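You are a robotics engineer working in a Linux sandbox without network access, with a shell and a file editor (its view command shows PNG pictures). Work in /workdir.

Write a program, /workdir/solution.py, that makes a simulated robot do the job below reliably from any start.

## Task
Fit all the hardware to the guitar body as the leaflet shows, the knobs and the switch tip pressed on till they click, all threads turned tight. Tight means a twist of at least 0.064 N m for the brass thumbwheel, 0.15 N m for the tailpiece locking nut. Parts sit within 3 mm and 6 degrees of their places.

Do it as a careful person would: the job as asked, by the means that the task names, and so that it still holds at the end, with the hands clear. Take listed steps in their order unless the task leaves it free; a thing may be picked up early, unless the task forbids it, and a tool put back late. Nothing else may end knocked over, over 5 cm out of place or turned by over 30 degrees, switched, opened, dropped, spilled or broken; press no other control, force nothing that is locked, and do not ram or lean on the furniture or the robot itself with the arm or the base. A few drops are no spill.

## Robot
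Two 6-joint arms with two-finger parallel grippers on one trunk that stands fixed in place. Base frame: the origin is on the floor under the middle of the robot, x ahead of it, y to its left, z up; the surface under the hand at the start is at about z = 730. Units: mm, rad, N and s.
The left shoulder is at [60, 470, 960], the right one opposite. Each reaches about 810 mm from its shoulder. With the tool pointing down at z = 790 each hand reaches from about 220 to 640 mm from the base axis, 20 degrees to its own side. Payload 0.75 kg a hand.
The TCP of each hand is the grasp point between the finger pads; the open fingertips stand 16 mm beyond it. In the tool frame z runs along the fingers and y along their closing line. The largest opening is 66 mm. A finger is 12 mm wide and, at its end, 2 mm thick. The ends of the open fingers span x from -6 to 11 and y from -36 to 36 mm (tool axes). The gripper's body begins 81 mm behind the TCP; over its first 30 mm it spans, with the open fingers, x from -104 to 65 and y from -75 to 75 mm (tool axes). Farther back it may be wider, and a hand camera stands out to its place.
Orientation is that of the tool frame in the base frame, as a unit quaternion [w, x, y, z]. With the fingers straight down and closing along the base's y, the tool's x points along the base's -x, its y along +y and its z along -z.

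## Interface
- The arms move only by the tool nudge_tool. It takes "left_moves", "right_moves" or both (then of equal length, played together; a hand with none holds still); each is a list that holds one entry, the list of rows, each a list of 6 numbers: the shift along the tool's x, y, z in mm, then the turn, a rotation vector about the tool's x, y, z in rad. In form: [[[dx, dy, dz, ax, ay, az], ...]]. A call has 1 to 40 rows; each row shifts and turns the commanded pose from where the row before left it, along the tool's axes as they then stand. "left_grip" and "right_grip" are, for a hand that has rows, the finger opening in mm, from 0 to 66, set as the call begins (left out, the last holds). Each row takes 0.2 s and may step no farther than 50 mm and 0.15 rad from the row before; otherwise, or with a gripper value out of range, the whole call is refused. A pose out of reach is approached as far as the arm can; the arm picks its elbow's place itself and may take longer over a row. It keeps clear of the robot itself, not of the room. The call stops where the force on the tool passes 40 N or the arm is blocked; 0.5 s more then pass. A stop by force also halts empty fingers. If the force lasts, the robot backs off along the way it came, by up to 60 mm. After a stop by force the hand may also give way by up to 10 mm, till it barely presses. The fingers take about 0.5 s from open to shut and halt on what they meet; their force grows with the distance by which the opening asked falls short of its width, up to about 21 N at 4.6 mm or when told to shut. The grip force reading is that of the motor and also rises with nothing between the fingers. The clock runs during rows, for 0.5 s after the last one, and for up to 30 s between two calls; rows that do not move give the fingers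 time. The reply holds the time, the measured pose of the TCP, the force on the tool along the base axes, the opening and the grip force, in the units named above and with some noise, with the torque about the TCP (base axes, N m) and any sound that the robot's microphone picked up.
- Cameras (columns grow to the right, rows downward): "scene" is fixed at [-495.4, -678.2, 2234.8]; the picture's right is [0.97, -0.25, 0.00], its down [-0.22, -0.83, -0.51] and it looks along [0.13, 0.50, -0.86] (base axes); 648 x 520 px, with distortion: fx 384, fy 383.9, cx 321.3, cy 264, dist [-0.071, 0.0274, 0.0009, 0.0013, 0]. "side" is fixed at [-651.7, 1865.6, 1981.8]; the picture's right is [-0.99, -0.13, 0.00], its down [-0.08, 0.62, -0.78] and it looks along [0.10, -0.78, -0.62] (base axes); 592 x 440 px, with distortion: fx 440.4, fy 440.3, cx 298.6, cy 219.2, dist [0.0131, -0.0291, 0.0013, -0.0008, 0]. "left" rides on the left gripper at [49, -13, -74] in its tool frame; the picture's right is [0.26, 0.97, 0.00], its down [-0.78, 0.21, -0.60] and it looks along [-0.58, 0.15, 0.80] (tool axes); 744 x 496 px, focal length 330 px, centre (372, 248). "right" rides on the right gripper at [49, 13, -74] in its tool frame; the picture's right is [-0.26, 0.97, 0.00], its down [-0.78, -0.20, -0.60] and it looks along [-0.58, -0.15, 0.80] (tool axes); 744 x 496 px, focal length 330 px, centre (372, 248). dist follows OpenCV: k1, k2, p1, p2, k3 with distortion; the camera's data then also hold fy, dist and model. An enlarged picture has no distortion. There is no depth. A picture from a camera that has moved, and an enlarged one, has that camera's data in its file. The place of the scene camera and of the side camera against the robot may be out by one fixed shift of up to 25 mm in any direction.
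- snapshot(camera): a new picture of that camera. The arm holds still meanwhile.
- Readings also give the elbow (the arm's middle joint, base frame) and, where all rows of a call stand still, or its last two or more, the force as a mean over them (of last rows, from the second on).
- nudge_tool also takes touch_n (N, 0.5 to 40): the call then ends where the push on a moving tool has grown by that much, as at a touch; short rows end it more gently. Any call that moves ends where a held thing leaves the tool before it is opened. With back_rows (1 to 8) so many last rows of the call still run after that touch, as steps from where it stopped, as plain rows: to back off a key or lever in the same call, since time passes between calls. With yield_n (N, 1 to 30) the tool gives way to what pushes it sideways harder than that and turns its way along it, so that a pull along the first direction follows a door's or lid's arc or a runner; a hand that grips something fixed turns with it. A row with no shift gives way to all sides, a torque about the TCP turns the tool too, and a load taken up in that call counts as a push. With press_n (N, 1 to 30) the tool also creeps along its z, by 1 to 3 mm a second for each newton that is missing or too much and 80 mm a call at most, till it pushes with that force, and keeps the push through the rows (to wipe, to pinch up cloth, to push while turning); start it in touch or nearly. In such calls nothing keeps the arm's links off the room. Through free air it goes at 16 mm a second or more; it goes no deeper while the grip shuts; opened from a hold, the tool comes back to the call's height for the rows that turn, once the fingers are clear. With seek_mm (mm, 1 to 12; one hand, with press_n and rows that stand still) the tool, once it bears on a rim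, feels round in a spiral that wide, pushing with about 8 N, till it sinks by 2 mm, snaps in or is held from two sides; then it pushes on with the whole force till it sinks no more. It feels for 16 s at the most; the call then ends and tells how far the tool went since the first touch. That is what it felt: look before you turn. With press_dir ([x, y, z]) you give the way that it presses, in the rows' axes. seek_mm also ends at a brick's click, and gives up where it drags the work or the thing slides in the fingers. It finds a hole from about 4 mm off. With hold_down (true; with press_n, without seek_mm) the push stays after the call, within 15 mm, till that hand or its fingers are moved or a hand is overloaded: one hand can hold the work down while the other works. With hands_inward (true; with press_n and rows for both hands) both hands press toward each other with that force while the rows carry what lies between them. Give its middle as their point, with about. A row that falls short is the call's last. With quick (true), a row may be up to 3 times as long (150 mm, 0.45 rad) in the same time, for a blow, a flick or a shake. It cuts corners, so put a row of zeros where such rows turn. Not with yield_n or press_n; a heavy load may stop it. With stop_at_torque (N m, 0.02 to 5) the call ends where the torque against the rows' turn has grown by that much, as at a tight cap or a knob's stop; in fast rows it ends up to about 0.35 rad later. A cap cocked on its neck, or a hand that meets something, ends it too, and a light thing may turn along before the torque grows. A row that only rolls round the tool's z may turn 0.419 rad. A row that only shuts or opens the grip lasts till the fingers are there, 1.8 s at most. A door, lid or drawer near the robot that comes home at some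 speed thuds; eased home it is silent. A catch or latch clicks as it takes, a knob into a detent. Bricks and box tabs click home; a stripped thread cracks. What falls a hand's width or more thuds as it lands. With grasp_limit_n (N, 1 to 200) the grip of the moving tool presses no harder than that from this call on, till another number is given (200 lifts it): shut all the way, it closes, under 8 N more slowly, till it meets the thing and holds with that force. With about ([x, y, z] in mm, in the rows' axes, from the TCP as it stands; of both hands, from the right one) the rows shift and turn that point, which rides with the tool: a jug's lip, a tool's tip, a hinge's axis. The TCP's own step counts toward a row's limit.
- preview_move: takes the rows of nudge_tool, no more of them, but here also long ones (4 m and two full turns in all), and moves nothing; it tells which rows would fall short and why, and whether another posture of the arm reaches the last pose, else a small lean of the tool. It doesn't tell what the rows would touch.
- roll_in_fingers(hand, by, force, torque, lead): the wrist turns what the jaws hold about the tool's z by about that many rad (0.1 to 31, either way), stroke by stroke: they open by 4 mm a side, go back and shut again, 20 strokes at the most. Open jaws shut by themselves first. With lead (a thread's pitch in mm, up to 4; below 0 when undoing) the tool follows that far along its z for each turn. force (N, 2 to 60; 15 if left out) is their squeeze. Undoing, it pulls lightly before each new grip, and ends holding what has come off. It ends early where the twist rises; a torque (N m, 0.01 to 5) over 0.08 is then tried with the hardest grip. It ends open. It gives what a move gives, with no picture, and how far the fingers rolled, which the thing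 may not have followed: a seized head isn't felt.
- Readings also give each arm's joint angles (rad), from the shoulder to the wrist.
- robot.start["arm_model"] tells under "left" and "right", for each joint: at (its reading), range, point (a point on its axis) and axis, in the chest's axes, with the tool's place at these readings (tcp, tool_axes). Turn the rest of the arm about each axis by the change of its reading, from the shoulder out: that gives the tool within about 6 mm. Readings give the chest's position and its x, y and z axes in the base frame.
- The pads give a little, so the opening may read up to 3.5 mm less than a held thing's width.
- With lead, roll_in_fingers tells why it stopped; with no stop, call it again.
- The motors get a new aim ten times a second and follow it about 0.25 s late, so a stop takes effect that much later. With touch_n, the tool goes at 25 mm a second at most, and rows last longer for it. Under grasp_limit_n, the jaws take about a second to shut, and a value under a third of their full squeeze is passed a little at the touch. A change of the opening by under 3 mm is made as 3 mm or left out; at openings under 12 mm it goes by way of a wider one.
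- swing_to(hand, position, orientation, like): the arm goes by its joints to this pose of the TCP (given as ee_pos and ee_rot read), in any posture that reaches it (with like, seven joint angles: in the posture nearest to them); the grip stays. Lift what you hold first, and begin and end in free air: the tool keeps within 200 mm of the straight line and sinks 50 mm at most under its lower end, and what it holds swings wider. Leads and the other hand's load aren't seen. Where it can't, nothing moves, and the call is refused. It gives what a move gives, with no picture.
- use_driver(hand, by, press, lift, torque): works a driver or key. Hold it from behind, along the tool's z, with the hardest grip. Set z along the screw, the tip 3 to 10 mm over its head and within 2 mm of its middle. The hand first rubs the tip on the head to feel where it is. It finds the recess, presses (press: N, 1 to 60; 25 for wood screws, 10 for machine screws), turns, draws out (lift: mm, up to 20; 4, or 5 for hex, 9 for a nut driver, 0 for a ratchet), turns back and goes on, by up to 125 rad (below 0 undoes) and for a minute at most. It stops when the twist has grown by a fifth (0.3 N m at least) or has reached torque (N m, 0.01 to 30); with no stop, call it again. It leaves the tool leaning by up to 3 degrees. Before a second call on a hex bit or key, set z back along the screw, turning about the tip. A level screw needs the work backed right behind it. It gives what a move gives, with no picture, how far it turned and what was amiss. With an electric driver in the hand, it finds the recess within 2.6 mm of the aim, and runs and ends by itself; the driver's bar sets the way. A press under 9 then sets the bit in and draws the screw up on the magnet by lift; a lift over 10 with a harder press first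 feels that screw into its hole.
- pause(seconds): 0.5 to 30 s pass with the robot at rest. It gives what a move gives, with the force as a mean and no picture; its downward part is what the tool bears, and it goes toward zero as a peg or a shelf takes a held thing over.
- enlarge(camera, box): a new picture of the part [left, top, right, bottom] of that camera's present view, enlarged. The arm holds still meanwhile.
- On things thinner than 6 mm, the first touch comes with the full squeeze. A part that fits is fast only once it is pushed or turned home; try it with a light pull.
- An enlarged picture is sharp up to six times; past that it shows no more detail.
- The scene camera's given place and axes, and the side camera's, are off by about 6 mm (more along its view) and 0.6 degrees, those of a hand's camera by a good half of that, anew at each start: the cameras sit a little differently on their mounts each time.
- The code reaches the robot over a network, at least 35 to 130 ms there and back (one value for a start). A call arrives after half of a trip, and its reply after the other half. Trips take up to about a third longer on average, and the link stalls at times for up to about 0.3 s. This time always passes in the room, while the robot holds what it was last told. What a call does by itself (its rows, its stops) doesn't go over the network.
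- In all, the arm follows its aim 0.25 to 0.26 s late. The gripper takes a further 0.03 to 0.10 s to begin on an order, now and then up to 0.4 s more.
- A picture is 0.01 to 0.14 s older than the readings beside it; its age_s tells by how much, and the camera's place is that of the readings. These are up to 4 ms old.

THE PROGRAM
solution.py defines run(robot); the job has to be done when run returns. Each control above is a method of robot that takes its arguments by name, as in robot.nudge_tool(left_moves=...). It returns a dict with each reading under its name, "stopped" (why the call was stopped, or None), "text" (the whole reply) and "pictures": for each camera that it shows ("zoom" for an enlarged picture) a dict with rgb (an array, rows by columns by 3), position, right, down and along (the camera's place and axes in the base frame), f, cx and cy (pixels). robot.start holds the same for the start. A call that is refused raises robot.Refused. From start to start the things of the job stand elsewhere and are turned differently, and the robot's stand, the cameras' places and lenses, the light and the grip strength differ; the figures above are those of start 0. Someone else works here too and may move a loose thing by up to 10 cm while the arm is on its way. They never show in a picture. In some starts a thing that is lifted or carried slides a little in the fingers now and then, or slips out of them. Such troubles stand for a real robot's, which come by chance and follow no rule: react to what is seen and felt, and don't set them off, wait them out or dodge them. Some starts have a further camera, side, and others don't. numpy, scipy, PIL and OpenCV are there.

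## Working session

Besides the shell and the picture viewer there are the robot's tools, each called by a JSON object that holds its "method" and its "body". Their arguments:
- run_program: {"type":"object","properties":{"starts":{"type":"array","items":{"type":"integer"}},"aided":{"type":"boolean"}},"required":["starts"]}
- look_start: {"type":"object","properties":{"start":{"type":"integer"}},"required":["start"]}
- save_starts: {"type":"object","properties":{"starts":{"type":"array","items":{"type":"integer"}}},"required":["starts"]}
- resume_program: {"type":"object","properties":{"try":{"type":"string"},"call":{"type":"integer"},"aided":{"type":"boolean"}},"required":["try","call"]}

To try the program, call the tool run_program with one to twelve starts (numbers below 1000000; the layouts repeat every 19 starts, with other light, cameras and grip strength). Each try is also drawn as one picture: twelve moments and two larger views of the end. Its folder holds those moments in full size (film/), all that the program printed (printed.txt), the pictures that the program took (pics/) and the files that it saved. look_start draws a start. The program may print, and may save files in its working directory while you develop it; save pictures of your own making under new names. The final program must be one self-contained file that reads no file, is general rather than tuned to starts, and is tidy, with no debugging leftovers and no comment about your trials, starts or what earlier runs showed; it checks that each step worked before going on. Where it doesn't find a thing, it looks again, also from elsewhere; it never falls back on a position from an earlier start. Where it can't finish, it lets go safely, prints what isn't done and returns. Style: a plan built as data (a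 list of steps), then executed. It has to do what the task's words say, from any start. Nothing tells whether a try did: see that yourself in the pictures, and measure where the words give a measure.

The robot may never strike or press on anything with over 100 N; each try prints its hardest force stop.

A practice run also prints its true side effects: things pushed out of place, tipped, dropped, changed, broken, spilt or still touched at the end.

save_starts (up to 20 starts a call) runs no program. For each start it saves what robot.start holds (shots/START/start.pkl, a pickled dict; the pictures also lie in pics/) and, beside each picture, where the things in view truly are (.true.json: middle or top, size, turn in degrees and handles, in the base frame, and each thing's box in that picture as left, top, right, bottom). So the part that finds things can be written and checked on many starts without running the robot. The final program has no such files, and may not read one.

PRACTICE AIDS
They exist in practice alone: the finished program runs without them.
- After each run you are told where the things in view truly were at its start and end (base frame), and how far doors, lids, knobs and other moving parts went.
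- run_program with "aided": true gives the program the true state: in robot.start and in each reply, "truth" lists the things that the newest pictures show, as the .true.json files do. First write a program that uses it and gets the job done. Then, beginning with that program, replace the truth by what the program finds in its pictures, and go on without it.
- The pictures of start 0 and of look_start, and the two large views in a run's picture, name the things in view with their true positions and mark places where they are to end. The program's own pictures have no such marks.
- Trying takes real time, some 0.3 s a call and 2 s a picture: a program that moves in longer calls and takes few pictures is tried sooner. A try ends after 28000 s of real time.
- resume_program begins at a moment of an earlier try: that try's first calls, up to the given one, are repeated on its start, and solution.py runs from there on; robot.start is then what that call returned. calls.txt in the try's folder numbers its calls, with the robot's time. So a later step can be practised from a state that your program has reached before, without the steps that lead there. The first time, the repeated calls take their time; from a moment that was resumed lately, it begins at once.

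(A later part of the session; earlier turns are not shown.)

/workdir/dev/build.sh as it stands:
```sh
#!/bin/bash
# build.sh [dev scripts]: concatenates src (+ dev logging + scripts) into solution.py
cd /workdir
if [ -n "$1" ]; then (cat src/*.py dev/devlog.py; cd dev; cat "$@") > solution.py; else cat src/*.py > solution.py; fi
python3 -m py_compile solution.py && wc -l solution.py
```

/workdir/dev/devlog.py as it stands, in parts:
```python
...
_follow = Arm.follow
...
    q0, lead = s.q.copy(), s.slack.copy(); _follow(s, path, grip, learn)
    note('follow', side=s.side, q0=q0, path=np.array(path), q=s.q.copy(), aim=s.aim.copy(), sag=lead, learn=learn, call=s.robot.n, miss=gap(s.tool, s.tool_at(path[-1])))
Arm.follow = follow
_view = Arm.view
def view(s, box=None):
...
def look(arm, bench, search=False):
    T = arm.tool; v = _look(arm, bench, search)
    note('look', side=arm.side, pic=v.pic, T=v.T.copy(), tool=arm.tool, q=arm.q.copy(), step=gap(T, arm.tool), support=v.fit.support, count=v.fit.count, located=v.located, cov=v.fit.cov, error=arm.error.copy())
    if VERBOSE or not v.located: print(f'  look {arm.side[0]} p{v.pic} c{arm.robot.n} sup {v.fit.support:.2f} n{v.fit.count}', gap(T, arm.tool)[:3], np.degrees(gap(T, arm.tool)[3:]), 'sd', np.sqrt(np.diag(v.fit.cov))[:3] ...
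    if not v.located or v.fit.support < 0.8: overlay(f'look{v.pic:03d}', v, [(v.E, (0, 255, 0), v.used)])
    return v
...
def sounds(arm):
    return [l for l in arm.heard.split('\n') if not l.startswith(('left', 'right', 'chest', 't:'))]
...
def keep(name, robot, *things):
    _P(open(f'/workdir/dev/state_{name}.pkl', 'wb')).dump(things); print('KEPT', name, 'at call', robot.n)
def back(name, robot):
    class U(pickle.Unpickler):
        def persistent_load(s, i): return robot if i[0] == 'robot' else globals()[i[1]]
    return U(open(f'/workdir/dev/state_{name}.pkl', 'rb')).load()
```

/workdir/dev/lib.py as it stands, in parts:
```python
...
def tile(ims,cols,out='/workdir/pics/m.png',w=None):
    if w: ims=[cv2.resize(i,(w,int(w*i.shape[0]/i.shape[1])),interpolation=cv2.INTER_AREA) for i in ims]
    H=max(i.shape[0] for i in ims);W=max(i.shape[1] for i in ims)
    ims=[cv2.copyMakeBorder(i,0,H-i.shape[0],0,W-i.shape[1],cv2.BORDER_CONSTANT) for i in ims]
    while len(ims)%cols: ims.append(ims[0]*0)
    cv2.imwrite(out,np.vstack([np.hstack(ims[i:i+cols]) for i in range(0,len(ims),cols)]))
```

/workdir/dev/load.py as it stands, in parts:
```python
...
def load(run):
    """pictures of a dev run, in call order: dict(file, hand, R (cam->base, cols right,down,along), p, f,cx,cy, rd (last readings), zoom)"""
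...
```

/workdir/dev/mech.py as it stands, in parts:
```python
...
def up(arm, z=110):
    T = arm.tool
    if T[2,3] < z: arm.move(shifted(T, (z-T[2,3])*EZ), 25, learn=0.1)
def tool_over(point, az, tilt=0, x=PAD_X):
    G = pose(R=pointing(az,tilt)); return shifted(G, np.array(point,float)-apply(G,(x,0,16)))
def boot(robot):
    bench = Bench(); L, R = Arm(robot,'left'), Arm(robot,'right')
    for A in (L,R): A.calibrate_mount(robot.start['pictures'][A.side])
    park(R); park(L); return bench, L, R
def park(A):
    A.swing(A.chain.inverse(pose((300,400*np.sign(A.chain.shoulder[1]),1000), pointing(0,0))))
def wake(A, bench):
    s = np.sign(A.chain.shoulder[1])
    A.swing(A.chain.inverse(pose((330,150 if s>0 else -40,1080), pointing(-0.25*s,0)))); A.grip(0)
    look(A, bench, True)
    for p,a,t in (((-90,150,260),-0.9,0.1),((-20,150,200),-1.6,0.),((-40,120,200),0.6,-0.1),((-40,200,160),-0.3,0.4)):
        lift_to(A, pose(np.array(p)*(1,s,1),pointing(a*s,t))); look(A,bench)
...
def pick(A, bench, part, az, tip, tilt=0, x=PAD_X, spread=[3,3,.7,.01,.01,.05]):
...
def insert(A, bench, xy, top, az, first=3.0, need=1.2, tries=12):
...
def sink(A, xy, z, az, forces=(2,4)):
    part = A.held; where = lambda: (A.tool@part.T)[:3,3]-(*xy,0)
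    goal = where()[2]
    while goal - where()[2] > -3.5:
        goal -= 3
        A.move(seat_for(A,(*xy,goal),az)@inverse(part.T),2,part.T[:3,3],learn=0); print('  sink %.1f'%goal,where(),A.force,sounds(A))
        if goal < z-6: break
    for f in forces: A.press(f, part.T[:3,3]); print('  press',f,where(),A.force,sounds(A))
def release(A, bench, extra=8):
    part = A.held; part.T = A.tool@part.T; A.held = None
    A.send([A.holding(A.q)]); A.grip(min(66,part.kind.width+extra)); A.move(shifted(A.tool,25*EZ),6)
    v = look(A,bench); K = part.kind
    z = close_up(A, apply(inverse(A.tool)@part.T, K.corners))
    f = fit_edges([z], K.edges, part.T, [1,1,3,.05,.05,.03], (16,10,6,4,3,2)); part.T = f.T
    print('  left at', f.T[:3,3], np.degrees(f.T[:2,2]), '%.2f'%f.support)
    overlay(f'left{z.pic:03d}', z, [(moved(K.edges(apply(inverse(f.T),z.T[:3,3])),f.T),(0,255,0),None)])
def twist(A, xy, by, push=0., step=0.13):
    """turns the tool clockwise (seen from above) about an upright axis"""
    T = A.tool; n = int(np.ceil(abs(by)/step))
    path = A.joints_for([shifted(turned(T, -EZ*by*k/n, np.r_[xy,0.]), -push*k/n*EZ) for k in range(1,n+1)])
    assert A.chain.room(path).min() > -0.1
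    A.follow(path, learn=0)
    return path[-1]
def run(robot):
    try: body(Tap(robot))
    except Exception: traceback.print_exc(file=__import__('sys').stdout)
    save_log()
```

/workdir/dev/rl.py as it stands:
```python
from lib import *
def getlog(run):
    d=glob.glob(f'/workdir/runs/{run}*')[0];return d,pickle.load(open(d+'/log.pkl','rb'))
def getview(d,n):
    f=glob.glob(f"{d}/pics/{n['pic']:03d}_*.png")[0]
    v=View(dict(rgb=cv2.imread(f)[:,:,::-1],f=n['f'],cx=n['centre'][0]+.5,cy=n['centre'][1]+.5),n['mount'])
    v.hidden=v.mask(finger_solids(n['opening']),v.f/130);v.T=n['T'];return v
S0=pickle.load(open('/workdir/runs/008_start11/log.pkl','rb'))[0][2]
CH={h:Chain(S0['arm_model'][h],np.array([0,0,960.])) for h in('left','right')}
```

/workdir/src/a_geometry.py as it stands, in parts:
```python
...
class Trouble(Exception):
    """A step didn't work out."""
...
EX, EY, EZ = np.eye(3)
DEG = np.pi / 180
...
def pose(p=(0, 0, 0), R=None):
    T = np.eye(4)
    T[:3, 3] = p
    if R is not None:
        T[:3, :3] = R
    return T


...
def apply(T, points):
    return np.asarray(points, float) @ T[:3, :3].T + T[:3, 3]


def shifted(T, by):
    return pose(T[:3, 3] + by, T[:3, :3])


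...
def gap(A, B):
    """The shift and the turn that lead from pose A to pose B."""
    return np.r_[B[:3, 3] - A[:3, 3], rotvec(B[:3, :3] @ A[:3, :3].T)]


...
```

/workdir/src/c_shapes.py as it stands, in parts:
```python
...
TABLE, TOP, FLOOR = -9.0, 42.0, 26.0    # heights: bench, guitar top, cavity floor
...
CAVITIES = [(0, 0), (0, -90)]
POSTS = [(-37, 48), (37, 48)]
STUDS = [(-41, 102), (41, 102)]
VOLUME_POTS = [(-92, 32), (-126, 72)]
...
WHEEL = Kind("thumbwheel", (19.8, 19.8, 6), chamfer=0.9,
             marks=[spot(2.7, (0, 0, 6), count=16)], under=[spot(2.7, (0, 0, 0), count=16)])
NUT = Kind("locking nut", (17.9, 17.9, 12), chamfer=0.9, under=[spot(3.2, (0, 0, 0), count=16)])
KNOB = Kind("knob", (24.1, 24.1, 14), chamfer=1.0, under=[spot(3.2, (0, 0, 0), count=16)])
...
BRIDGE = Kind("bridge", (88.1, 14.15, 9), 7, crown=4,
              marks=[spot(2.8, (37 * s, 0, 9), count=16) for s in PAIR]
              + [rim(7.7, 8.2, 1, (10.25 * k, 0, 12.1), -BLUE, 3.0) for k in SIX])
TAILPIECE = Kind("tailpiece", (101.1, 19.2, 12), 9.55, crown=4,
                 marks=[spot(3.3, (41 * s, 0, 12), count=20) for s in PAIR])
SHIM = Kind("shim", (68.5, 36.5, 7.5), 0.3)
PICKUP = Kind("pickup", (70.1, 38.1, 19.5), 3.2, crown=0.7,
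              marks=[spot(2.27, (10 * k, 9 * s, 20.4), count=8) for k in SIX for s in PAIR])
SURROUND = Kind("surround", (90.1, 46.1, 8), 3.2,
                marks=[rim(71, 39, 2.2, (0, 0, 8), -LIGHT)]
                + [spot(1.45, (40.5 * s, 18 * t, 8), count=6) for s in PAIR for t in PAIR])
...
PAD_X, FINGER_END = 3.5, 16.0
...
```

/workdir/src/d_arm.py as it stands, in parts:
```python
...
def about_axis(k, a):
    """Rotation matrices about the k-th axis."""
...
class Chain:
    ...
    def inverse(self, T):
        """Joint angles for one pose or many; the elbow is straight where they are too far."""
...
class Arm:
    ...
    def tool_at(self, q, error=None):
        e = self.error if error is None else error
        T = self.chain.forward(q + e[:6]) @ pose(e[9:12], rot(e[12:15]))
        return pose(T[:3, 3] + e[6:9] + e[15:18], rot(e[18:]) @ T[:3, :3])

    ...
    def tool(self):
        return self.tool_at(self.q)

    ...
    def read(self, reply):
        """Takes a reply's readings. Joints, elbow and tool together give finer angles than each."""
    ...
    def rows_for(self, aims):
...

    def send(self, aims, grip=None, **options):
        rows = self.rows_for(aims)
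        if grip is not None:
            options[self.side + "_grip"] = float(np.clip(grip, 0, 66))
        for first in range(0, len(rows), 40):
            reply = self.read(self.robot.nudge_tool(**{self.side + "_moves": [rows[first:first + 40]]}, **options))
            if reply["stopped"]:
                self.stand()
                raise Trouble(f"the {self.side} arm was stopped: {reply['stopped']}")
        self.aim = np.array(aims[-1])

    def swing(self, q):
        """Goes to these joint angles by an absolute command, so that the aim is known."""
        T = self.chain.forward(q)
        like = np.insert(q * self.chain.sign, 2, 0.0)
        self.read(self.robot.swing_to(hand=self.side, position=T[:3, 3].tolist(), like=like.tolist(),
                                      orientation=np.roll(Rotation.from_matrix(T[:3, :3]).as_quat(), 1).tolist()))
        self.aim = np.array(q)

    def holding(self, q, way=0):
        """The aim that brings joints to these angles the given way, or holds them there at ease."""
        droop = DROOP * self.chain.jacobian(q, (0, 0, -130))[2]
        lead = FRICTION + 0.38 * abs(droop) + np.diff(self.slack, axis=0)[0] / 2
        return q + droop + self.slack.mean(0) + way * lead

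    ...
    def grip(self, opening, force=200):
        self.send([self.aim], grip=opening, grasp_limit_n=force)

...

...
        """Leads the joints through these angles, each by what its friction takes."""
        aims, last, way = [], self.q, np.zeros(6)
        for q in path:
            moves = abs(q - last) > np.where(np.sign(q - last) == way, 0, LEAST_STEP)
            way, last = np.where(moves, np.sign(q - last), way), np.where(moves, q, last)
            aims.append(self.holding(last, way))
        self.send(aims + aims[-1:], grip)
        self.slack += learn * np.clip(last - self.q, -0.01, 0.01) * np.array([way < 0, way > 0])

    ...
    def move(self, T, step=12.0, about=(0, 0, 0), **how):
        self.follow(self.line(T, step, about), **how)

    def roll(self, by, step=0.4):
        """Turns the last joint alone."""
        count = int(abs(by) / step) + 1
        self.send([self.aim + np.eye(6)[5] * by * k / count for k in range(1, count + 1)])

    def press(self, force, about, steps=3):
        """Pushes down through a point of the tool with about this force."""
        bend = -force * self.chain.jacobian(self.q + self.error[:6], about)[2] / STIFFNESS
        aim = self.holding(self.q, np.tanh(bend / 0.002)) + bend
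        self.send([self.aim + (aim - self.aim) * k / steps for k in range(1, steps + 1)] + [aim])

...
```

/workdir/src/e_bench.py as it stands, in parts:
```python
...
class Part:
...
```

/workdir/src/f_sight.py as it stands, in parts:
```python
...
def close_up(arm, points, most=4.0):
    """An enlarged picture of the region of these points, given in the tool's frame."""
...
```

View /workdir/runs/017_start1/film.png

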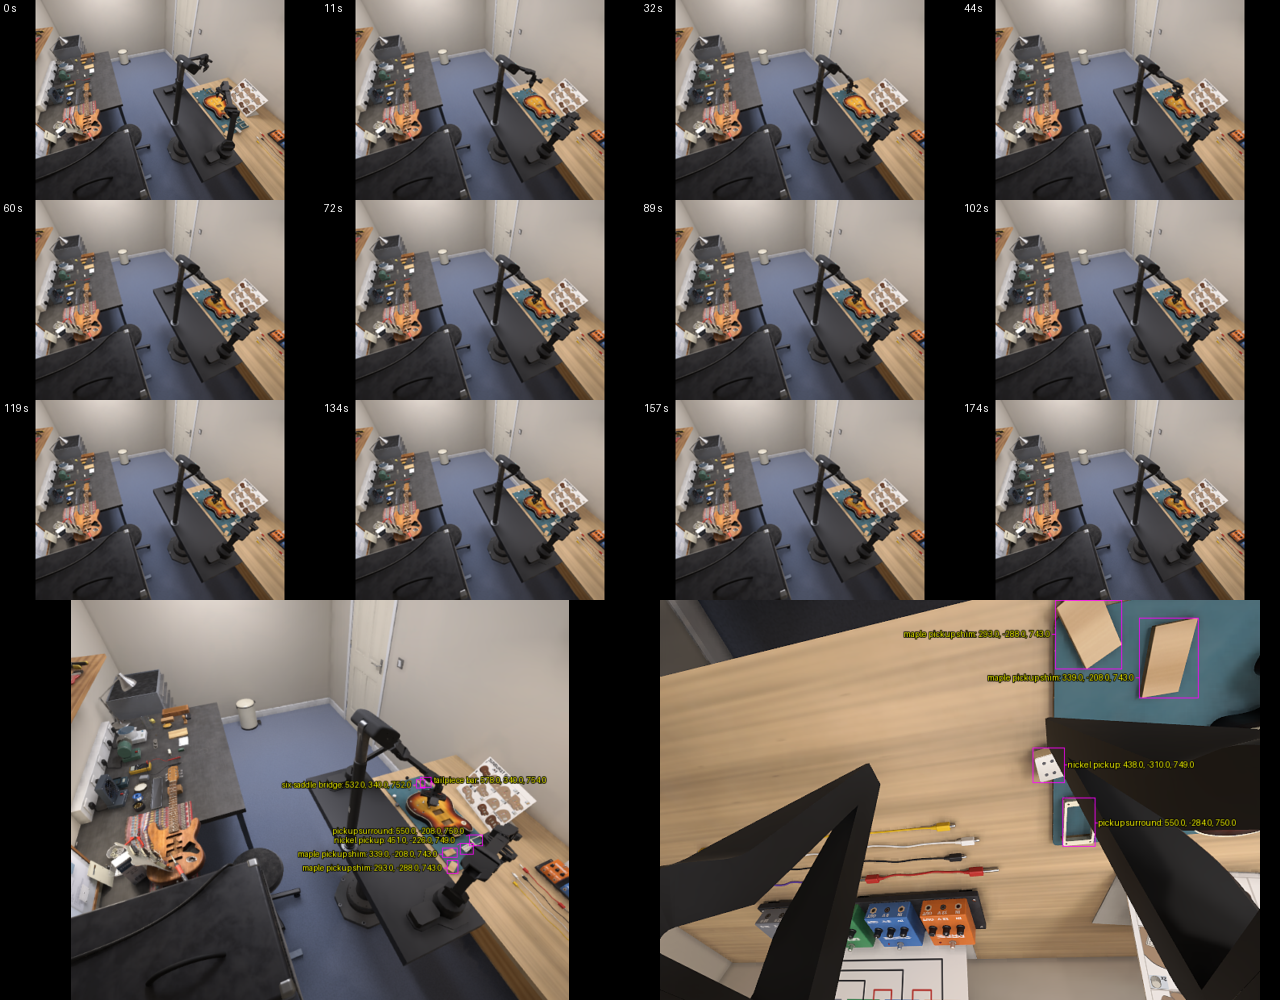

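```bash
cd /workdir; python3 - <<'E'
s=open('src/d_arm.py').read()
a=s.index('    def send(self');b=s.index('    def swing(self')
s=s[:a]+'''    def send(self, aims, grip=None, **options):
        """Plays these aims as rows. Tells whether the call ended at the torque asked for."""
        rows = self.rows_for(aims)
        if grip is not None:
            options[self.side + "_grip"] = float(np.clip(grip, 0, 66))
        for first in range(0, len(rows), 40):
            reply = self.read(self.robot.nudge_tool(**{self.side + "_moves": [rows[first:first + 40]]}, **options))
            if reply["stopped"]:
                self.aim = self.q.copy()
                if "stop_at_torque" in options and "torque" in reply["stopped"]:
                    return True
                raise Trouble(f"the {self.side} arm was stopped: {reply['stopped']}")
        self.aim = np.array(aims[-1])
        return False

'''+s[b:]
s=s.replace("def roll(self, by, step=0.4):","def roll(self, by, step=0.4, **options):").replace("self.send([self.aim + np.eye(6)[5] * by * k / count for k in range(1, count + 1)])","return self.send([self.aim + np.eye(6)[5] * by * k / count for k in range(1, count + 1)], **options)")
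open('src/d_arm.py','w').write(s)
E
cd dev; python3 - <<'E'
from rl import *
d,L=getlog('017')
for e in [e for e in L if e[0]=='call'][-3:]: print([l for l in e[4]['text'].split('\n') if not l.startswith(('left','right','chest'))])
d,L=getlog('010')
for e in [e for e in L if e[0]=='call' and e[2]=='roll_in_fingers']: print([l for l in e[4]['text'].split('\n') if not l.startswith(('left','right','chest'))])
E
cd ..; cat > dev/x4.py <<'E'
def body(robot):
    bench, L, R, w = back('wheel2', robot); xy = POSTS[0]; L.held = None
    def show(tag): print(tag, 'q5 %.3f'%L.q[5], 'Mz', L.torque[2], apply(L.tool,(2.5,0,16))-(*xy,0), L.opening, sounds(L))
    def regrip(q5):
        L.send([L.holding(L.q)]); L.grip(28); L.roll(q5-L.q[5])
        a = np.arctan2(L.tool[1,1],L.tool[0,1])-np.pi/2
        L.move(tool_over((*xy,43.3),a,0,2.5),3); L.grip(0); L.send([L.holding(L.q)]); show('grip')
    for stroke in range(3):
        regrip(-2.6)
        hit = L.roll(5.2, stop_at_torque=0.05); show('run')
        if hit: break
    keep('wheel3', robot, bench, L, R, w)
    for t in (0.05,0.08,0.12,0.16,0.22,0.3):
        regrip(0); L.roll(0.6, 0.05, stop_at_torque=t); show('t%.2f'%t)
    L.send([L.holding(L.q)]); L.grip(40); up(L); look(L,bench); keep('wheel4', robot, bench, L, R, w)
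E
dev/build.sh mech.py x4.py
```

```text
['t: 171.6']
['t: 173.0', 'stopped in row 3 (left hand): the held thing left the tool; the commanded pose is now the measured one']
['t: 173.8']
['t: 102.7', 'fingers rolled: 0.332', 'strokes: 2', 'stopped: the twist at the wrist rose to the torque asked for']
['t: 190.0', 'fingers rolled: 1.152', 'strokes: 4', 'stopped: the twist at the wrist rose to the torque asked for']
['t: 279.6', 'fingers rolled: 0.017', 'strokes: 3', 'stopped: the twist at the wrist rose to the torque asked for']
1075 solution.py
```

{"method": "resume_program", "body": {"try": "runs/017_start1", "call": 102}}

```text
start 1: the program ran to its end; ended at 168 s after 14 calls; force stops 0; side effects: none; picture: runs/018_start1/film.png
truly, at the start (base frame, mm): maple pickup shim middle [339.0, -208.0, 743.0], turned -90.0 degrees; nickel pickup middle [451.0, -226.0, 749.0], turned 95.0 degrees; pickup surround middle [550.0, -208.0, 750.0], turned -90.0 degrees; maple pickup shim middle [293.0, -288.0, 743.0], turned -62.0 degrees; nickel pickup middle [438.0, -310.0, 749.0], turned -170.0 degrees; pickup surround middle [550.0, -284.0, 750.0], turned -90.0 degrees; six-saddle bridge middle [532.0, 340.0, 752.0], turned 0.0 degrees; tailpiece bar middle [578.0, 340.0, 754.0], turned 0.0 degrees; brass thumbwheel middle [482.0, 390.0, 749.0], turned 90.0 degrees; tailpiece locking nut middle [430.0, 419.0, 745.0], turned -149.0 degrees; brass thumbwheel middle [482.0, 338.0, 749.0], turned 90.0 degrees; tailpiece locking nut middle [430.0, 326.0, 745.0], turned 90.0 degrees; white volume knob middle [382.0, 401.0, 746.0], turned -45.0 degrees; white volume knob middle [291.0, 302.0, 746.0], turned 179.0 degrees; black tone knob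 middle [269.0, 230.0, 742.0], turned 148.0 degrees; black tone knob middle [491.0, 438.0, 737.0], turned -24.0 degrees
truly, at the end (base frame, mm): maple pickup shim middle [339.0, -208.0, 743.0], turned -90.0 degrees; nickel pickup middle [451.0, -226.0, 749.0], turned 95.0 degrees; pickup surround middle [550.0, -208.0, 750.0], turned -90.0 degrees; maple pickup shim middle [293.0, -288.0, 743.0], turned -62.0 degrees; nickel pickup middle [438.0, -310.0, 749.0], turned -170.0 degrees; pickup surround middle [550.0, -284.0, 750.0], turned -90.0 degrees; six-saddle bridge middle [532.0, 340.0, 752.0], turned 0.0 degrees; tailpiece bar middle [578.0, 340.0, 754.0], turned 0.0 degrees; tailpiece locking nut middle [430.0, 419.0, 745.0], turned -149.0 degrees; brass thumbwheel middle [411.0, 99.0, 786.0], turned -150.0 degrees; tailpiece locking nut middle [430.0, 326.0, 745.0], turned 90.0 degrees; white volume knob middle [382.0, 401.0, 746.0], turned -45.0 degrees; white volume knob middle [291.0, 302.0, 746.0], turned 179.0 degrees; black tone knob middle [268.0, 230.0, 742.0], turned 148.0 degrees; black tone knob middle [491.0, 438.0, 737.0], turned -24.0 degrees; switch tip middle [307.0, 409.0, 744.0], turned -92.0 degrees
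grip q5 -2.585 Mz 0.06 [-0.48  0.39 43.17] 18.5 []
run q5 2.606 Mz 0.12 [-1.08  0.78 42.91] 18.5 []
grip q5 -2.559 Mz 0.16 [-0.46 -0.68 43.48] 18.5 []
Traceback (most recent call last):
  File "solution.py", line 1058, in run
    try: body(Tap(robot))
         ~~~~^^^^^^^^^^^^
  File "solution.py", line 1070, in body
    hit = L.roll(5.2, stop_at_torque=0.05); show('run')
  File "solution.py", line 730, in roll
    return self.send([self.aim + np.eye(6)[5] * by * k / count for k in range(1, count + 1)], **options)
           ~~~~~~~~~^^^^^^^^^^^^^^^^^^^^^^^^^^^^^^^^^^^^^^^^^^^^^^^^^^^^^^^^^^^^^^^^^^^^^^^^^^^^^^^^^^^^
  File "solution.py", line 664, in send
    raise Trouble(f"the {self.side} arm was stopped: {reply['stopped']}")
<run_path>.Trouble: the left arm was stopped: stopped in row 13 (left hand): the held thing left the tool; the commanded pose is now the measured one
```

```bash
cd /workdir; cat > dev/x4.py <<'E'
def body(robot):
    bench, L, R, w = back('wheel2', robot); xy = POSTS[0]; L.held = None
    def show(tag): print(tag, 'q5 %.3f'%L.q[5], 'lag %.0f'%((L.aim[5]-L.q[5])*1000), 'Mz', L.torque[2], apply(inverse(L.tool),(*xy,46)), L.opening, sounds(L))
    def regrip(q5):
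        L.send([L.holding(L.q)]); L.grip(28); L.roll(q5-L.q[5])
        a = np.arctan2(L.tool[1,1],L.tool[0,1])-np.pi/2
        L.move(tool_over((*xy,43.3),a,0,3.5),3); L.grip(0); L.send([L.holding(L.q)]); show('grip')
    regrip(-2.6); L.roll(5.2); show('run')
    regrip(-2.6); L.roll(2.2); show('run'); regrip(-0.4)
    keep('wheel3', robot, bench, L, R, w)
    for k in range(24):
        L.roll(0.08); show('s')
        if k%6==5: close_up(L, apply(inverse(L.tool)@pose((*xy,44)), WHEEL.corners))
E
dev/build.sh mech.py x4.py
```

```text
1073 solution.py
```

{"method": "resume_program", "body": {"try": "runs/017_start1", "call": 102}}

```text
start 1: the program ran to its end; ended at 190 s after 46 calls; force stops 0; side effects: body wheel is still touched; picture: runs/019_start1/film.png
truly, at the start (base frame, mm): maple pickup shim middle [339.0, -208.0, 743.0], turned -90.0 degrees; nickel pickup middle [451.0, -226.0, 749.0], turned 95.0 degrees; pickup surround middle [550.0, -208.0, 750.0], turned -90.0 degrees; maple pickup shim middle [293.0, -288.0, 743.0], turned -62.0 degrees; nickel pickup middle [438.0, -310.0, 749.0], turned -170.0 degrees; pickup surround middle [550.0, -284.0, 750.0], turned -90.0 degrees; six-saddle bridge middle [532.0, 340.0, 752.0], turned 0.0 degrees; tailpiece bar middle [578.0, 340.0, 754.0], turned 0.0 degrees; brass thumbwheel middle [482.0, 390.0, 749.0], turned 90.0 degrees; tailpiece locking nut middle [430.0, 419.0, 745.0], turned -149.0 degrees; brass thumbwheel middle [482.0, 338.0, 749.0], turned 90.0 degrees; tailpiece locking nut middle [430.0, 326.0, 745.0], turned 90.0 degrees; white volume knob middle [382.0, 401.0, 746.0], turned -45.0 degrees; white volume knob middle [291.0, 302.0, 746.0], turned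 179.0 degrees; black tone knob middle [269.0, 230.0, 742.0], turned 148.0 degrees; black tone knob middle [491.0, 438.0, 737.0], turned -24.0 degrees
truly, at the end (base frame, mm): maple pickup shim middle [339.0, -208.0, 743.0], turned -90.0 degrees; nickel pickup middle [451.0, -226.0, 749.0], turned 95.0 degrees; pickup surround middle [550.0, -208.0, 750.0], turned -90.0 degrees; maple pickup shim middle [293.0, -288.0, 743.0], turned -62.0 degrees; nickel pickup middle [438.0, -310.0, 749.0], turned -170.0 degrees; pickup surround middle [550.0, -284.0, 750.0], turned -90.0 degrees; six-saddle bridge middle [532.0, 340.0, 752.0], turned 0.0 degrees; tailpiece bar middle [578.0, 340.0, 754.0], turned 0.0 degrees; brass thumbwheel middle [411.0, 100.0, 786.0], turned -142.0 degrees; white volume knob middle [382.0, 401.0, 746.0], turned -45.0 degrees; white volume knob middle [291.0, 302.0, 746.0], turned 179.0 degrees; black tone knob middle [268.0, 230.0, 742.0], turned 148.0 degrees; black tone knob middle [491.0, 438.0, 737.0], turned -24.0 degrees; sunburst guitar body middle [448.0, 51.0, 771.0], turned -90.0 degrees; teal job board middle [444.0, 50.0, 740.0], turned -90.0 degrees; green job board middle [504.0, 50.0, 453.0], turned -90.0 degrees
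grip q5 -2.592 lag -2 Mz 0.15 [ 4.17 -0.35 12.5 ] 18.5 []
run q5 2.597 lag 10 Mz 0.15 [ 5.45  1.2  12.54] 18.5 []
grip q5 -2.564 lag 0 Mz 0.14 [ 2.28 -0.91 13.21] 18.5 []
run q5 -0.372 lag 9 Mz 0.2 [-1.14 -0.79 13.05] 18.5 []
grip q5 -0.393 lag 0 Mz 0.13 [ 3.3  -0.86 12.67] 18.5 []
KEPT wheel3 at call 20
s q5 -0.327 lag 14 Mz 0.44 [ 3.31 -0.81 12.71] 18.5 []
s q5 -0.244 lag 12 Mz 0.38 [ 3.22 -0.61 12.69] 18.9 []
s q5 -0.162 lag 9 Mz 0.35 [ 3.34 -0.35 12.81] 18.9 []
s q5 -0.079 lag 6 Mz 0.26 [ 2.58 -0.2  12.93] 18.9 []
s q5 0.002 lag 5 Mz 0.28 [ 3.27 -0.28 12.93] 18.5 []
s q5 0.082 lag 5 Mz 0.27 [ 2.85 -0.07 13.06] 18.5 []
s q5 0.161 lag 6 Mz 0.39 [ 3.61  0.03 12.96] 18.5 []
s q5 0.236 lag 11 Mz 0.37 [ 3.63  0.09 13.15] 18.9 []
s q5 0.319 lag 8 Mz 0.33 [ 4.09  0.13 12.93] 18.9 []
s q5 0.398 lag 9 Mz 0.35 [ 3.22  0.75 13.06] 18.9 []
s q5 0.485 lag 2 Mz 0.19 [ 3.68  0.73 12.92] 18.9 []
s q5 0.565 lag 2 Mz 0.16 [ 4.32  0.81 12.94] 18.5 []
s q5 0.642 lag 5 Mz 0.31 [ 5.03  0.9  13.14] 18.5 []
s q5 0.709 lag 19 Mz 0.5 [ 5.74  1.23 13.05] 18.5 []
s q5 0.798 lag 10 Mz 0.4 [ 6.6   1.36 13.12] 18.5 []
s q5 0.874 lag 14 Mz 0.43 [ 7.51  1.49 12.98] 18.9 []
s q5 0.963 lag 5 Mz 0.23 [ 8.45  1.89 12.84] 18.1 []
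s q5 1.035 lag 12 Mz 0.37 [ 9.08  1.91 12.9 ] 18.1 []
s q5 1.117 lag 10 Mz 0.41 [ 9.99  1.56 12.88] 18.1 []
s q5 1.201 lag 7 Mz 0.11 [11.32  1.88 12.89] 17.4 []
s q5 1.286 lag 2 Mz 0.13 [12.06  2.16 12.74] 16.6 []
s q5 1.356 lag 12 Mz 0.26 [12.75  1.75 12.8 ] 16.3 []
Traceback (most recent call last):
  File "solution.py", line 1058, in run
    try: body(Tap(robot))
         ~~~~^^^^^^^^^^^^
  File "solution.py", line 1072, in body
    L.roll(0.08); show('s')
    ~~~~~~^^^^^^
  File "solution.py", line 730, in roll
    return self.send([self.aim + np.eye(6)[5] * by * k / count for k in range(1, count + 1)], **options)
           ~~~~~~~~~^^^^^^^^^^^^^^^^^^^^^^^^^^^^^^^^^^^^^^^^^^^^^^^^^^^^^^^^^^^^^^^^^^^^^^^^^^^^^^^^^^^^
  File "solution.py", line 664, in send
    raise Trouble(f"the {self.side} arm was stopped: {reply['stopped']}")
<run_path>.Trouble: the left arm was stopped: stopped in row 1 (left hand): the held thing left the tool; the commanded pose is now the measured one
```

```bash
cd /workdir
python3 - <<'E'
s=open('src/d_arm.py').read()
s=s.replace("def follow(self, path, grip=None, learn=0.2):","def follow(self, path, grip=None, learn=0.2, **options):").replace("        self.send(aims + aims[-1:], grip)\n","        if self.send(aims + aims[-1:], grip, **options):\n            return True\n")
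open('src/d_arm.py','w').write(s)
s=open('dev/devlog.py').read()
s=s.replace("def follow(s, path, grip=None, learn=0.2):","def follow(s, path, grip=None, learn=0.2, **o):").replace("_follow(s, path, grip, learn)","r = _follow(s, path, grip, learn, **o)").replace("miss=gap(s.tool, s.tool_at(path[-1])))\n","miss=gap(s.tool, s.tool_at(path[-1])))\n    return r\n")
open('dev/devlog.py','w').write(s)
s=open('dev/mech.py').read()
s=s.replace("def twist(A, xy, by, push=0., step=0.13):","def twist(A, xy, by, push=0., step=0.14, **o):").replace("    A.follow(path, learn=0)\n    return path[-1]\n","    return A.follow(path, learn=0, **o)\n")
s=s.replace("def run(robot):",'''def screw(A, bench, xy, tip_lo, lead=0.12, most=14):
    part = A.held; wide = part.kind.width+18; z = apply(A.tool,(PAD_X,0,16))[2]
    def show(tag): print(' ', tag, 'q5 %.2f'%A.q[5], 'Mz', A.torque[2], apply(inverse(A.tool),(*xy,z+2))[:2], 'tip %.1f'%apply(A.tool,(PAD_X,0,16))[2], A.opening, sounds(A))
    def regrip(q5):
        A.send([A.holding(A.q)], grip=wide); A.roll(q5-A.q[5])
        a = np.arctan2(A.tool[1,1],A.tool[0,1])-np.pi/2
        A.move(tool_over((*xy,z),a),3,learn=0.1); A.grip(0)
    for stroke in range(most):
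        if stroke: regrip(-2.6)
        by = 2.6-A.q[5]; z = max(tip_lo, z-lead*by)
        hit = twist(A, xy, by, apply(A.tool,(PAD_X,0,16))[2]-z, stop_at_torque=0.08); show(f'stroke {stroke}')
        if hit:
            m = []
            regrip(0)
            for k in range(3): A.roll(0.08); m.append(A.torque[2])
            print('  final', m, sounds(A))
            if max(m) > 0.3: break
    part.T = inverse(A.tool)@pose((*xy,z-0.5 if part.kind is WHEEL else 57)); release(A, bench)
def run(robot):''')
open('dev/mech.py','w').write(s)
E
cat > dev/x5.py <<'E'
def left_job(robot):
    bench, L, R = boot(robot); wake(L, bench)
    for xy, p in zip(POSTS, ((33,288),(33,340))):
        w = Part(WHEEL, pose((*p,7))); pick(L, bench, w, -0.5, 0.3)
        insert(L, bench, xy, TOP+20.5, 1.5); sink(L, xy, 44, 1.5, ()); screw(L, bench, xy, 43.2); keep('w%d'%p[1], robot, bench, L, R)
    b = Part(BRIDGE, pose((83,290,7), about_axis(2,np.pi/2))); pick(L, bench, b, -1.57, 1.5)
    insert(L, bench, (0,48), TOP+20.5, 0); sink(L, (0,48), 49.5, 0, ()); release(L, bench); keep('bridge', robot, bench, L, R)
    b = Part(TAILPIECE, pose((129,290,7), about_axis(2,np.pi/2))); pick(L, bench, b, -1.57, 2)
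    insert(L, bench, (0,102), TOP+22, 0); sink(L, (0,102), 45, 0, ()); release(L, bench); keep('tail', robot, bench, L, R)
    n = Part(NUT, pose((-19,276,0))); pick(L, bench, n, -0.5, 5.5); xy = STUDS[0]
    insert(L, bench, xy, TOP+22, 1.5, need=0.8); sink(L, xy, 57, 1.5, ()); keep('nut', robot, bench, L, R); screw(L, bench, xy, 62.5); keep('nut1', robot, bench, L, R)
def right_job(robot):
    bench, L, R = boot(robot); wake(L, bench)
    for p, xy in (((-158,252),VOLUME_POTS[0]), ((-67,351),VOLUME_POTS[1])):
        n = Part(KNOB, pose((*p,0))); pick(L, bench, n, -0.5, 4)
        insert(L, bench, xy, TOP+12, -0.6, need=0.8); sink(L, xy, 45, -0.6, (6,9,12,15,18,22,26) if xy==VOLUME_POTS[0] else ()); release(L, bench)
        top = apply(n.T,(0,0,14)); L.grip(0); L.move(tool_over(top+2*EZ,-0.6),6); L.move(tool_over(top-2*EZ,-0.6),2,learn=0)
        for f in (3,6,9,12,15,18,22,26,30): L.press(f,(PAD_X,0,16)); print('  tip press',f,apply(L.tool,(PAD_X,0,16))-(*xy,0),L.force,sounds(L))
        up(L)
    park(L); wake(R, bench); keep('R', robot, bench, L, R); xy = CAVITIES[1]
    s = Part(SHIM, pose((-110,-258,0))); pick(R, bench, s, 0, 4.3)
    insert(R, bench, xy, TOP, 0); sink(R, xy, 37, 0, ()); s.T = shifted(s.T, 11*EZ); release(R, bench); keep('shim', robot, bench, L, R)
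    s = Part(PICKUP, pose((2,-276,0), about_axis(2,5*DEG))); pick(R, bench, s, 0, 11)
    insert(R, bench, xy, TOP, 0); sink(R, xy, 33.5, 0, ()); release(R, bench); keep('pickup', robot, bench, L, R, s)
    u = Part(SURROUND, pose((101,-258,7))); pick(R, bench, u, 0, 1.5)
    insert(R, bench, tuple(s.T[:2,3]), 53, 0); sink(R, tuple(s.T[:2,3]), 42, 0, ()); release(R, bench); up(R)
def body(robot):
    (left_job if os.getcwd().endswith('start1') else right_job)(robot)
E
dev/build.sh mech.py x5.py
```

```text
1107 solution.py
```

{"method": "run_program", "body": {"starts": [1,20]}}

```text
start 1: the program ran to its end; ended at 252 s after 87 calls; force stops 0; side effects: body sunburst is still touched; picture: runs/020_start1/film.png
truly, at the start (base frame, mm): maple pickup shim middle [339.0, -208.0, 743.0], turned -90.0 degrees; nickel pickup middle [451.0, -226.0, 749.0], turned 95.0 degrees; pickup surround middle [550.0, -208.0, 750.0], turned -90.0 degrees; maple pickup shim middle [293.0, -288.0, 743.0], turned -62.0 degrees; nickel pickup middle [438.0, -310.0, 749.0], turned -170.0 degrees; pickup surround middle [550.0, -284.0, 750.0], turned -90.0 degrees; six-saddle bridge middle [532.0, 340.0, 752.0], turned 0.0 degrees; tailpiece bar middle [578.0, 340.0, 754.0], turned 0.0 degrees; brass thumbwheel middle [482.0, 390.0, 749.0], turned 90.0 degrees; tailpiece locking nut middle [430.0, 419.0, 745.0], turned -149.0 degrees; brass thumbwheel middle [482.0, 338.0, 749.0], turned 90.0 degrees; tailpiece locking nut middle [430.0, 326.0, 745.0], turned 90.0 degrees; white volume knob middle [382.0, 401.0, 746.0], turned -45.0 degrees; white volume knob middle [291.0, 302.0, 746.0], turned 179.0 degrees; black tone knob middle [269.0, 230.0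, 742.0], turned 148.0 degrees; black tone knob middle [491.0, 438.0, 737.0], turned -24.0 degrees
truly, at the end (base frame, mm): maple pickup shim middle [339.0, -208.0, 743.0], turned -90.0 degrees; nickel pickup middle [451.0, -226.0, 749.0], turned 95.0 degrees; pickup surround middle [550.0, -208.0, 750.0], turned -90.0 degrees; maple pickup shim middle [293.0, -288.0, 743.0], turned -62.0 degrees; nickel pickup middle [438.0, -310.0, 749.0], turned -170.0 degrees; pickup surround middle [550.0, -284.0, 750.0], turned -90.0 degrees; six-saddle bridge middle [532.0, 340.0, 752.0], turned 0.0 degrees; tailpiece bar middle [578.0, 340.0, 754.0], turned 0.0 degrees; tailpiece locking nut middle [430.0, 419.0, 745.0], turned -149.0 degrees; brass thumbwheel middle [412.0, 98.0, 786.0], turned -153.0 degrees; tailpiece locking nut middle [430.0, 326.0, 745.0], turned 90.0 degrees; white volume knob middle [382.0, 401.0, 746.0], turned -45.0 degrees; white volume knob middle [291.0, 302.0, 746.0], turned 179.0 degrees; black tone knob middle [268.0, 230.0, 742.0], turned 148.0 degrees; black tone knob middle [491.0, 438.0, 737.0], turned -24.0 degrees; switch tip middle [307.0, 408.0, 744.0], turned -92.0 degrees
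0.  ] 0.88
  peck 0 [-0.59  0.6   0.2 ] [-0.54  0.59 -3.83] [-5.7  5.5  1.7] []
  sink 55.7 [ 0.22 -0.43 55.71] [-1.2  2.5  2.1] []
  sink 52.7 [ 0.2  -0.26 52.39] [ 0.7 -2.1  3.6] []
  sink 49.7 [-0.35  0.19 50.25] [-8.9  8.6  2.2] []
  sink 46.7 [ 0.11 -0.11 48.36] [-1.7  1.5  8.4] []
  sink 43.7 [ 0.14 -0.15 48.37] [-5.9  5.  10.6] []
  stroke 0 q5 2.55 Mz 0.16 [3.04 0.01] tip 48.5 18.9 []
  stroke 1 q5 2.59 Mz 0.09 [ 3.26 -0.08] tip 48.1 18.5 []
  stroke 2 q5 2.59 Mz 0.13 [ 4.41 -0.16] tip 46.2 18.5 []
  stroke 3 q5 2.59 Mz 0.09 [3.24 0.1 ] tip 47.1 18.5 []
  stroke 4 q5 2.59 Mz 0.09 [ 3.43 -0.03] tip 47.3 18.5 []
  stroke 5 q5 2.59 Mz 0.08 [ 3.08 -0.17] tip 45.2 18.5 []
  stroke 6 q5 2.59 Mz 0.09 [4.28 0.05] tip 45.3 18.5 []
  stroke 7 q5 -0.75 Mz -0.17 [1.88 0.52] tip 47.2 18.9 ['stopped in row 15 (left hand): the torque grew by the amount asked; the commanded pose is now the measured one']
  final [np.float64(0.16), np.float64(0.19), np.float64(0.18)] []
  stroke 8 q5 2.57 Mz 0.08 [ 2.24 -0.1 ] tip 54.8 4.4 []
Traceback (most recent call last):
  File "solution.py", line 1077, in run
    try: body(Tap(robot))
         ~~~~^^^^^^^^^^^^
  File "solution.py", line 1107, in body
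    (left_job if os.getcwd().endswith('start1') else right_job)(robot)
    ~~~~~~~~~~~~~~~~~~~~~~~~~~~~~~~~~~~~~~~~~~~~~~~~~~~~~~~~~~~^^^^^^^
  File "solution.py", line 1084, in left_job
    insert(L, bench, xy, TOP+20.5, 1.5); sink(L, xy, 44, 1.5, ()); screw(L, bench, xy, 43.2); keep('w%d'%p[1], robot, bench, L, R)
                                                                   ~~~~~^^^^^^^^^^^^^^^^^^^^
  File "solution.py", line 1068, in screw
    hit = twist(A, xy, by, apply(A.tool,(PAD_X,0,16))[2]-z, stop_at_torque=0.08); show(f'stroke {stroke}')
  File "solution.py", line 1057, in twist
    return A.follow(path, learn=0, **o)
           ~~~~~~~~^^^^^^^^^^^^^^^^^^^^
  File "solution.py", line 939, in follow
    q0, lead = s.q.copy(), s.slack.copy(); r = _follow(s, path, grip, learn, **o)
                                               ~~~~~~~^^^^^^^^^^^^^^^^^^^^^^^^^^^
  File "solution.py", line 703, in follow
    if self.send(aims + aims[-1:], grip, **options):
       ~~~~~~~~~^^^^^^^^^^^^^^^^^^^^^^^^^^^^^^^^^^^
  File "solution.py", line 664, in send
    raise Trouble(f"the {self.side} arm was stopped: {reply['stopped']}")
<run_path>.Trouble: the left arm was stopped: stopped in row 10 (left hand): the held thing left the tool; the commanded pose is now the measured one

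start 20: the program ran to its end; ended at 251 s after 185 calls; force stops 0; side effects: none; picture: runs/020_start20/film.png
truly, at the start (base frame, mm): maple pickup shim middle [339.0, -208.0, 743.0], turned -90.0 degrees; nickel pickup middle [451.0, -226.0, 749.0], turned 95.0 degrees; pickup surround middle [550.0, -208.0, 750.0], turned -90.0 degrees; maple pickup shim middle [293.0, -288.0, 743.0], turned -62.0 degrees; nickel pickup middle [438.0, -310.0, 749.0], turned -170.0 degrees; pickup surround middle [550.0, -284.0, 750.0], turned -90.0 degrees; six-saddle bridge middle [532.0, 340.0, 752.0], turned 0.0 degrees; tailpiece bar middle [578.0, 340.0, 754.0], turned 0.0 degrees; brass thumbwheel middle [482.0, 390.0, 749.0], turned 90.0 degrees; tailpiece locking nut middle [430.0, 419.0, 745.0], turned -149.0 degrees; brass thumbwheel middle [482.0, 338.0, 749.0], turned 90.0 degrees; tailpiece locking nut middle [430.0, 326.0, 745.0], turned 90.0 degrees; white volume knob middle [382.0, 401.0, 746.0], turned -45.0 degrees; white volume knob middle [291.0, 302.0, 746.0], turned 179.0 degrees; black tone knob middle [269.0, 230.0, 742.0], turned 148.0 degrees; black tone knob middle [491.0, 439.0, 737.0], turned -24.0 degrees
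truly, at the end (base frame, mm): maple pickup shim middle [451.0, -38.0, 769.0], turned -90.0 degrees; nickel pickup middle [450.0, -39.0, 783.0], turned 90.0 degrees; pickup surround middle [450.0, -39.0, 785.0], turned -90.0 degrees; maple pickup shim middle [293.0, -288.0, 743.0], turned -62.0 degrees; nickel pickup middle [438.0, -310.0, 749.0], turned -170.0 degrees; pickup surround middle [550.0, -284.0, 750.0], turned -90.0 degrees; six-saddle bridge middle [532.0, 340.0, 752.0], turned 0.0 degrees; tailpiece bar middle [578.0, 340.0, 754.0], turned 0.0 degrees; white volume knob middle [323.0, 122.0, 791.0], turned -51.0 degrees; white volume knob middle [357.0, 82.0, 791.0], turned 171.0 degrees; black tone knob middle [268.0, 230.0, 742.0], turned 148.0 degrees; sunburst guitar body middle [449.0, 50.0, 771.0], turned -90.0 degrees; teal job board middle [444.0, 50.0, 740.0], turned -90.0 degrees; leaflet middle [818.0, -8.0, 863.0], turned -100.0 degrees
.01] 0.62
  in hand [ 0.03  0.01 -0.01] [0.02 0.08 0.01] 0.66
  peck 0 [ 0.97 -1.69  3.24] [ 1.15 -1.58  0.42] [ 3.3 -3.3 11.2] []
  peck 1 [ 0.51 -0.52  2.56] [ 0.3  -0.32 -1.29] [-0.1 -0.5  5.8] []
  sink 49.7 [-0.06  0.06 50.47] [ 1.  -1.9  2.6] []
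  sink 46.7 [-0.14  0.33 46.75] [-5.4  6.   2.3] []
  sink 43.7 [ 0.29 -0.03 46.04] [ 0.5 -1.2  7.3] []
  sink 40.7 [ 0.36 -0.15 45.9 ] [ 0.2  0.2 11.3] []
  left at [-125.94   71.91   46.15] [-0.35  0.05] 0.66
  tip press 3 [ 0.3  -0.03 59.32] [-0.3  0.6  7.7] []
  tip press 6 [ 0.31 -0.02 59.48] [ 0.1 -1.1 10.4] []
  tip press 9 [ 0.28 -0.09 59.32] [ 2.7 -2.9 13.1] []
  tip press 12 [-0.    0.31 58.49] [ 2.  -5.  14.3] ['heard: snap']
  tip press 15 [ 0.05  0.4  58.44] [-0.1 -0.8 18.4] []
  tip press 18 [ 0.11  0.42 58.32] [ 3.2 -4.6 21.8] []
  tip press 22 [ 0.18  0.38 58.25] [ 1.7 -3.3 26.5] []
  tip press 26 [-0.08  0.3  58.27] [ 1.8 -2.3 28.9] []
  tip press 30 [-0.06  0.24 58.23] [ 3.7 -3.2 34.4] []
KEPT R at call 110
shim [-110.39 -258.36    1.15] 0.92
  miss [-0.07 -0.31  0.17]
  width 35.6 moved [ 0.05  0.19 -0.58]
  in hand [-0.34  0.04  0.11] [-0.03 -0.06 -0.13] 0.94
  in hand [0.04 0.03 0.03] [ 0.03  0.01 -0.01] 0.99
  peck 0 [-0.01  0.24  3.65] [-0.33 -0.05 -4.34] [1.5 2.7 3.7] []
  sink 34.7 [ 0.48 -0.24 36.83] [-1.5 -2.7  6.9] []
  sink 31.7 [ 0.69 -0.09 36.71] [ 3.7  2.1 11.7] []
  left at [ -1.04 -88.17  29.21] [-0.84 -0.06] 0.88
KEPT shim at call 133
pickup [  -0.16 -276.04   -0.9 ] 0.99
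  miss [ 0.46  0.43 -1.54]
  width 37.5 moved [-0.13 -0.03 -0.09]
  in hand [-0.85 -0.16  0.01] [ 0.03  0.04 -0.23] 0.99
  in hand [ 0.01  0.05 -0.02] [-0.18  0.04 -0.  ] 0.98
  peck 0 [-1.24 -1.69 -1.24] [-0.74 -0.86 -4.64] [-10.6 -10.6   0.7] []
  sink 34.4 [ 0.15 -0.27 33.76] [-5.4 -5.8  2.1] []
  sink 31.4 [ 0.07 -0.1  33.59] [-10.9 -10.5   6. ] []
  sink 28.4 [ 0.6   0.29 33.29] [-12.5 -12.9   8.2] []
  left at [  0.15 -90.29  33.66] [-0.    0.06] 0.99
KEPT pickup at call 158
surround [ 101.32 -257.65    7.07] 1.00
  miss [-1.49 -1.04 -1.85]
  width 45.0 moved [0.83 0.07 0.05]
  in hand [ 0.27 -0.11  0.37] [0.14 0.15 0.02] 0.95
  in hand [-0.04  0.    0.04] [-0.02 -0.1  -0.02] 0.92
  peck 0 [-0.02 -1.93  1.  ] [ 0.83  0.94 -3.5 ] [5.3 4.6 3. ] []
  sink 46.5 [-0.84 -1.12 44.7 ] [-11.8 -11.5   1.2] []
  sink 43.5 [ 1.22  1.15 44.91] [2.5 2.9 3.2] []
  sink 40.5 [ 0.82  0.72 42.39] [5.5 6.2 7.6] []
  sink 37.5 [ 0.91  1.64 42.22] [-12.8 -13.5   6.6] []
  left at [  0.53 -89.22  42.11] [-0.03  0.1 ] 0.85
```

```bash
cd /workdir; head -42 runs/020_start20/printed.txt | cut -c1-150; cd dev;  python3 - <<'E'
from lib import *
fs=sorted(glob.glob('/workdir/runs/020_start20/[hlp][aea][nfr][dt]*.jpg'),key=lambda f:f[-7:])
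print([f[-11:] for f in fs])
tile([cv2.imread(f) for f in fs],4,w=400)
E
```

```text
knob [-157.84  251.95    0.48] 0.76
  miss [-0.01  0.1  -0.1 ]
  width 22.9 moved [-0.38  0.29 -0.26]
  in hand [ 0.64  0.07 -0.13] [-0.12  0.04  0.01] 0.58
  in hand [0.05 0.02 0.01] [-0.04  0.1   0.03] 0.60
  peck 0 [-1.51  1.2   1.1 ] [-0.3 -0.2 -3.9] [-4.8  5.3  2.7] []
  sink 47.1 [-0.23  0.26 47.39] [ 0.5 -0.4  2.3] []
  sink 44.1 [ 0.06 -0.28 45.84] [-0.9  1.3  6.9] []
  sink 41.1 [ 0.14 -0.38 45.7 ] [-1.5  2.4  9.6] []
  press 6 [ 0.19 -0.42 45.59] [ 4.2 -3.9 12.3] []
  press 9 [ 0.16 -0.29 45.57] [ 0.9 -2.4 12.1] []
  press 12 [ 0.22 -0.22 45.43] [-2.9  1.8 14.3] []
  press 15 [-0.14 -0.06 44.43] [ 0.  -1.3 17.2] ['heard: snap']
  press 18 [-0.06 -0.26 44.41] [ 3.2 -4.2 21.2] []
  press 22 [-0.24 -0.22 44.4 ] [ 3.6 -3.9 23.6] []
  press 26 [-0.24 -0.11 42.64] [-1.1  1.8 24.2] []
  left at [-91.95  31.91  44.75] [-0.4   0.26] 0.58
  tip press 3 [-0.47  0.45 58.41] [-5.9  6.2  7.1] []
  tip press 6 [-0.32  0.56 58.42] [-3.5  6.4  9.6] []
  tip press 9 [-0.33  0.58 58.35] [-0.5  1.6 12.4] []
  tip press 12 [-0.35  0.49 58.26] [-2.1  2.6 14.5] []
  tip press 15 [-0.51  0.35 58.53] [ 3.7 -4.  19.1] []
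  tip press 18 [-0.21  0.37 58.17] [-0.6  2.3 23. ] []
  tip press 22 [-0.49  0.13 58.13] [-1.8  0.4 26. ] []
  tip press 26 [-0.5   0.15 58.07] [-4.3  5.7 28.5] []
  tip press 30 [-0.28  0.25 57.92] [-1.8  3.4 31.8] []
knob [-66.38 350.98   0.42] 0.75
  miss [ 0.37  0.83 -0.36]
  width 22.6 moved [-0.34 -0.23 -0.1 ]
  in hand [-0.    0.09 -0.87] [-0.33 -0.29  0.01] 0.62
  in hand [ 0.03  0.01 -0.01] [0.02 0.08 0.01] 0.66
  peck 0 [ 0.97 -1.69  3.24] [ 1.15 -1.58  0.42] [ 3.3 -3.3 11.2] []
  peck 1 [ 0.51 -0.52  2.56] [ 0.3  -0.32 -1.29] [-0.1 -0.5  5.8] []
  sink 49.7 [-0.06  0.06 50.47] [ 1.  -1.9  2.6] []
  sink 46.7 [-0.14  0.33 46.75] [-5.4  6.   2.3] []
  sink 43.7 [ 0.29 -0.03 46.04] [ 0.5 -1.2  7.3] []
  sink 40.7 [ 0.36 -0.15 45.9 ] [ 0.2  0.2 11.3] []
  left at [-125.94   71.91   46.15] [-0.35  0.05] 0.66
  tip press 3 [ 0.3  -0.03 59.32] [-0.3  0.6  7.7] []
  tip press 6 [ 0.31 -0.02 59.48] [ 0.1 -1.1 10.4] []
  tip press 9 [ 0.28 -0.09 59.32] [ 2.7 -2.9 13.1] []
  tip press 12 [-0.    0.31 58.49] [ 2.  -5.  14.3] ['heard: snap']
['part007.jpg', 'hand008.jpg', 'hand010.jpg', 'left012.jpg', 'part014.jpg', 'hand015.jpg', 'hand017.jpg', 'left019.jpg', 'part026.jpg', 'hand027.jpg', 'hand029.jpg', 'left031.jpg', 'part033.jpg', 'hand034.jpg', 'hand036.jpg', 'left038.jpg', 'part040.jpg', 'hand041.jpg', 'hand043.jpg', 'left045.jpg']
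```

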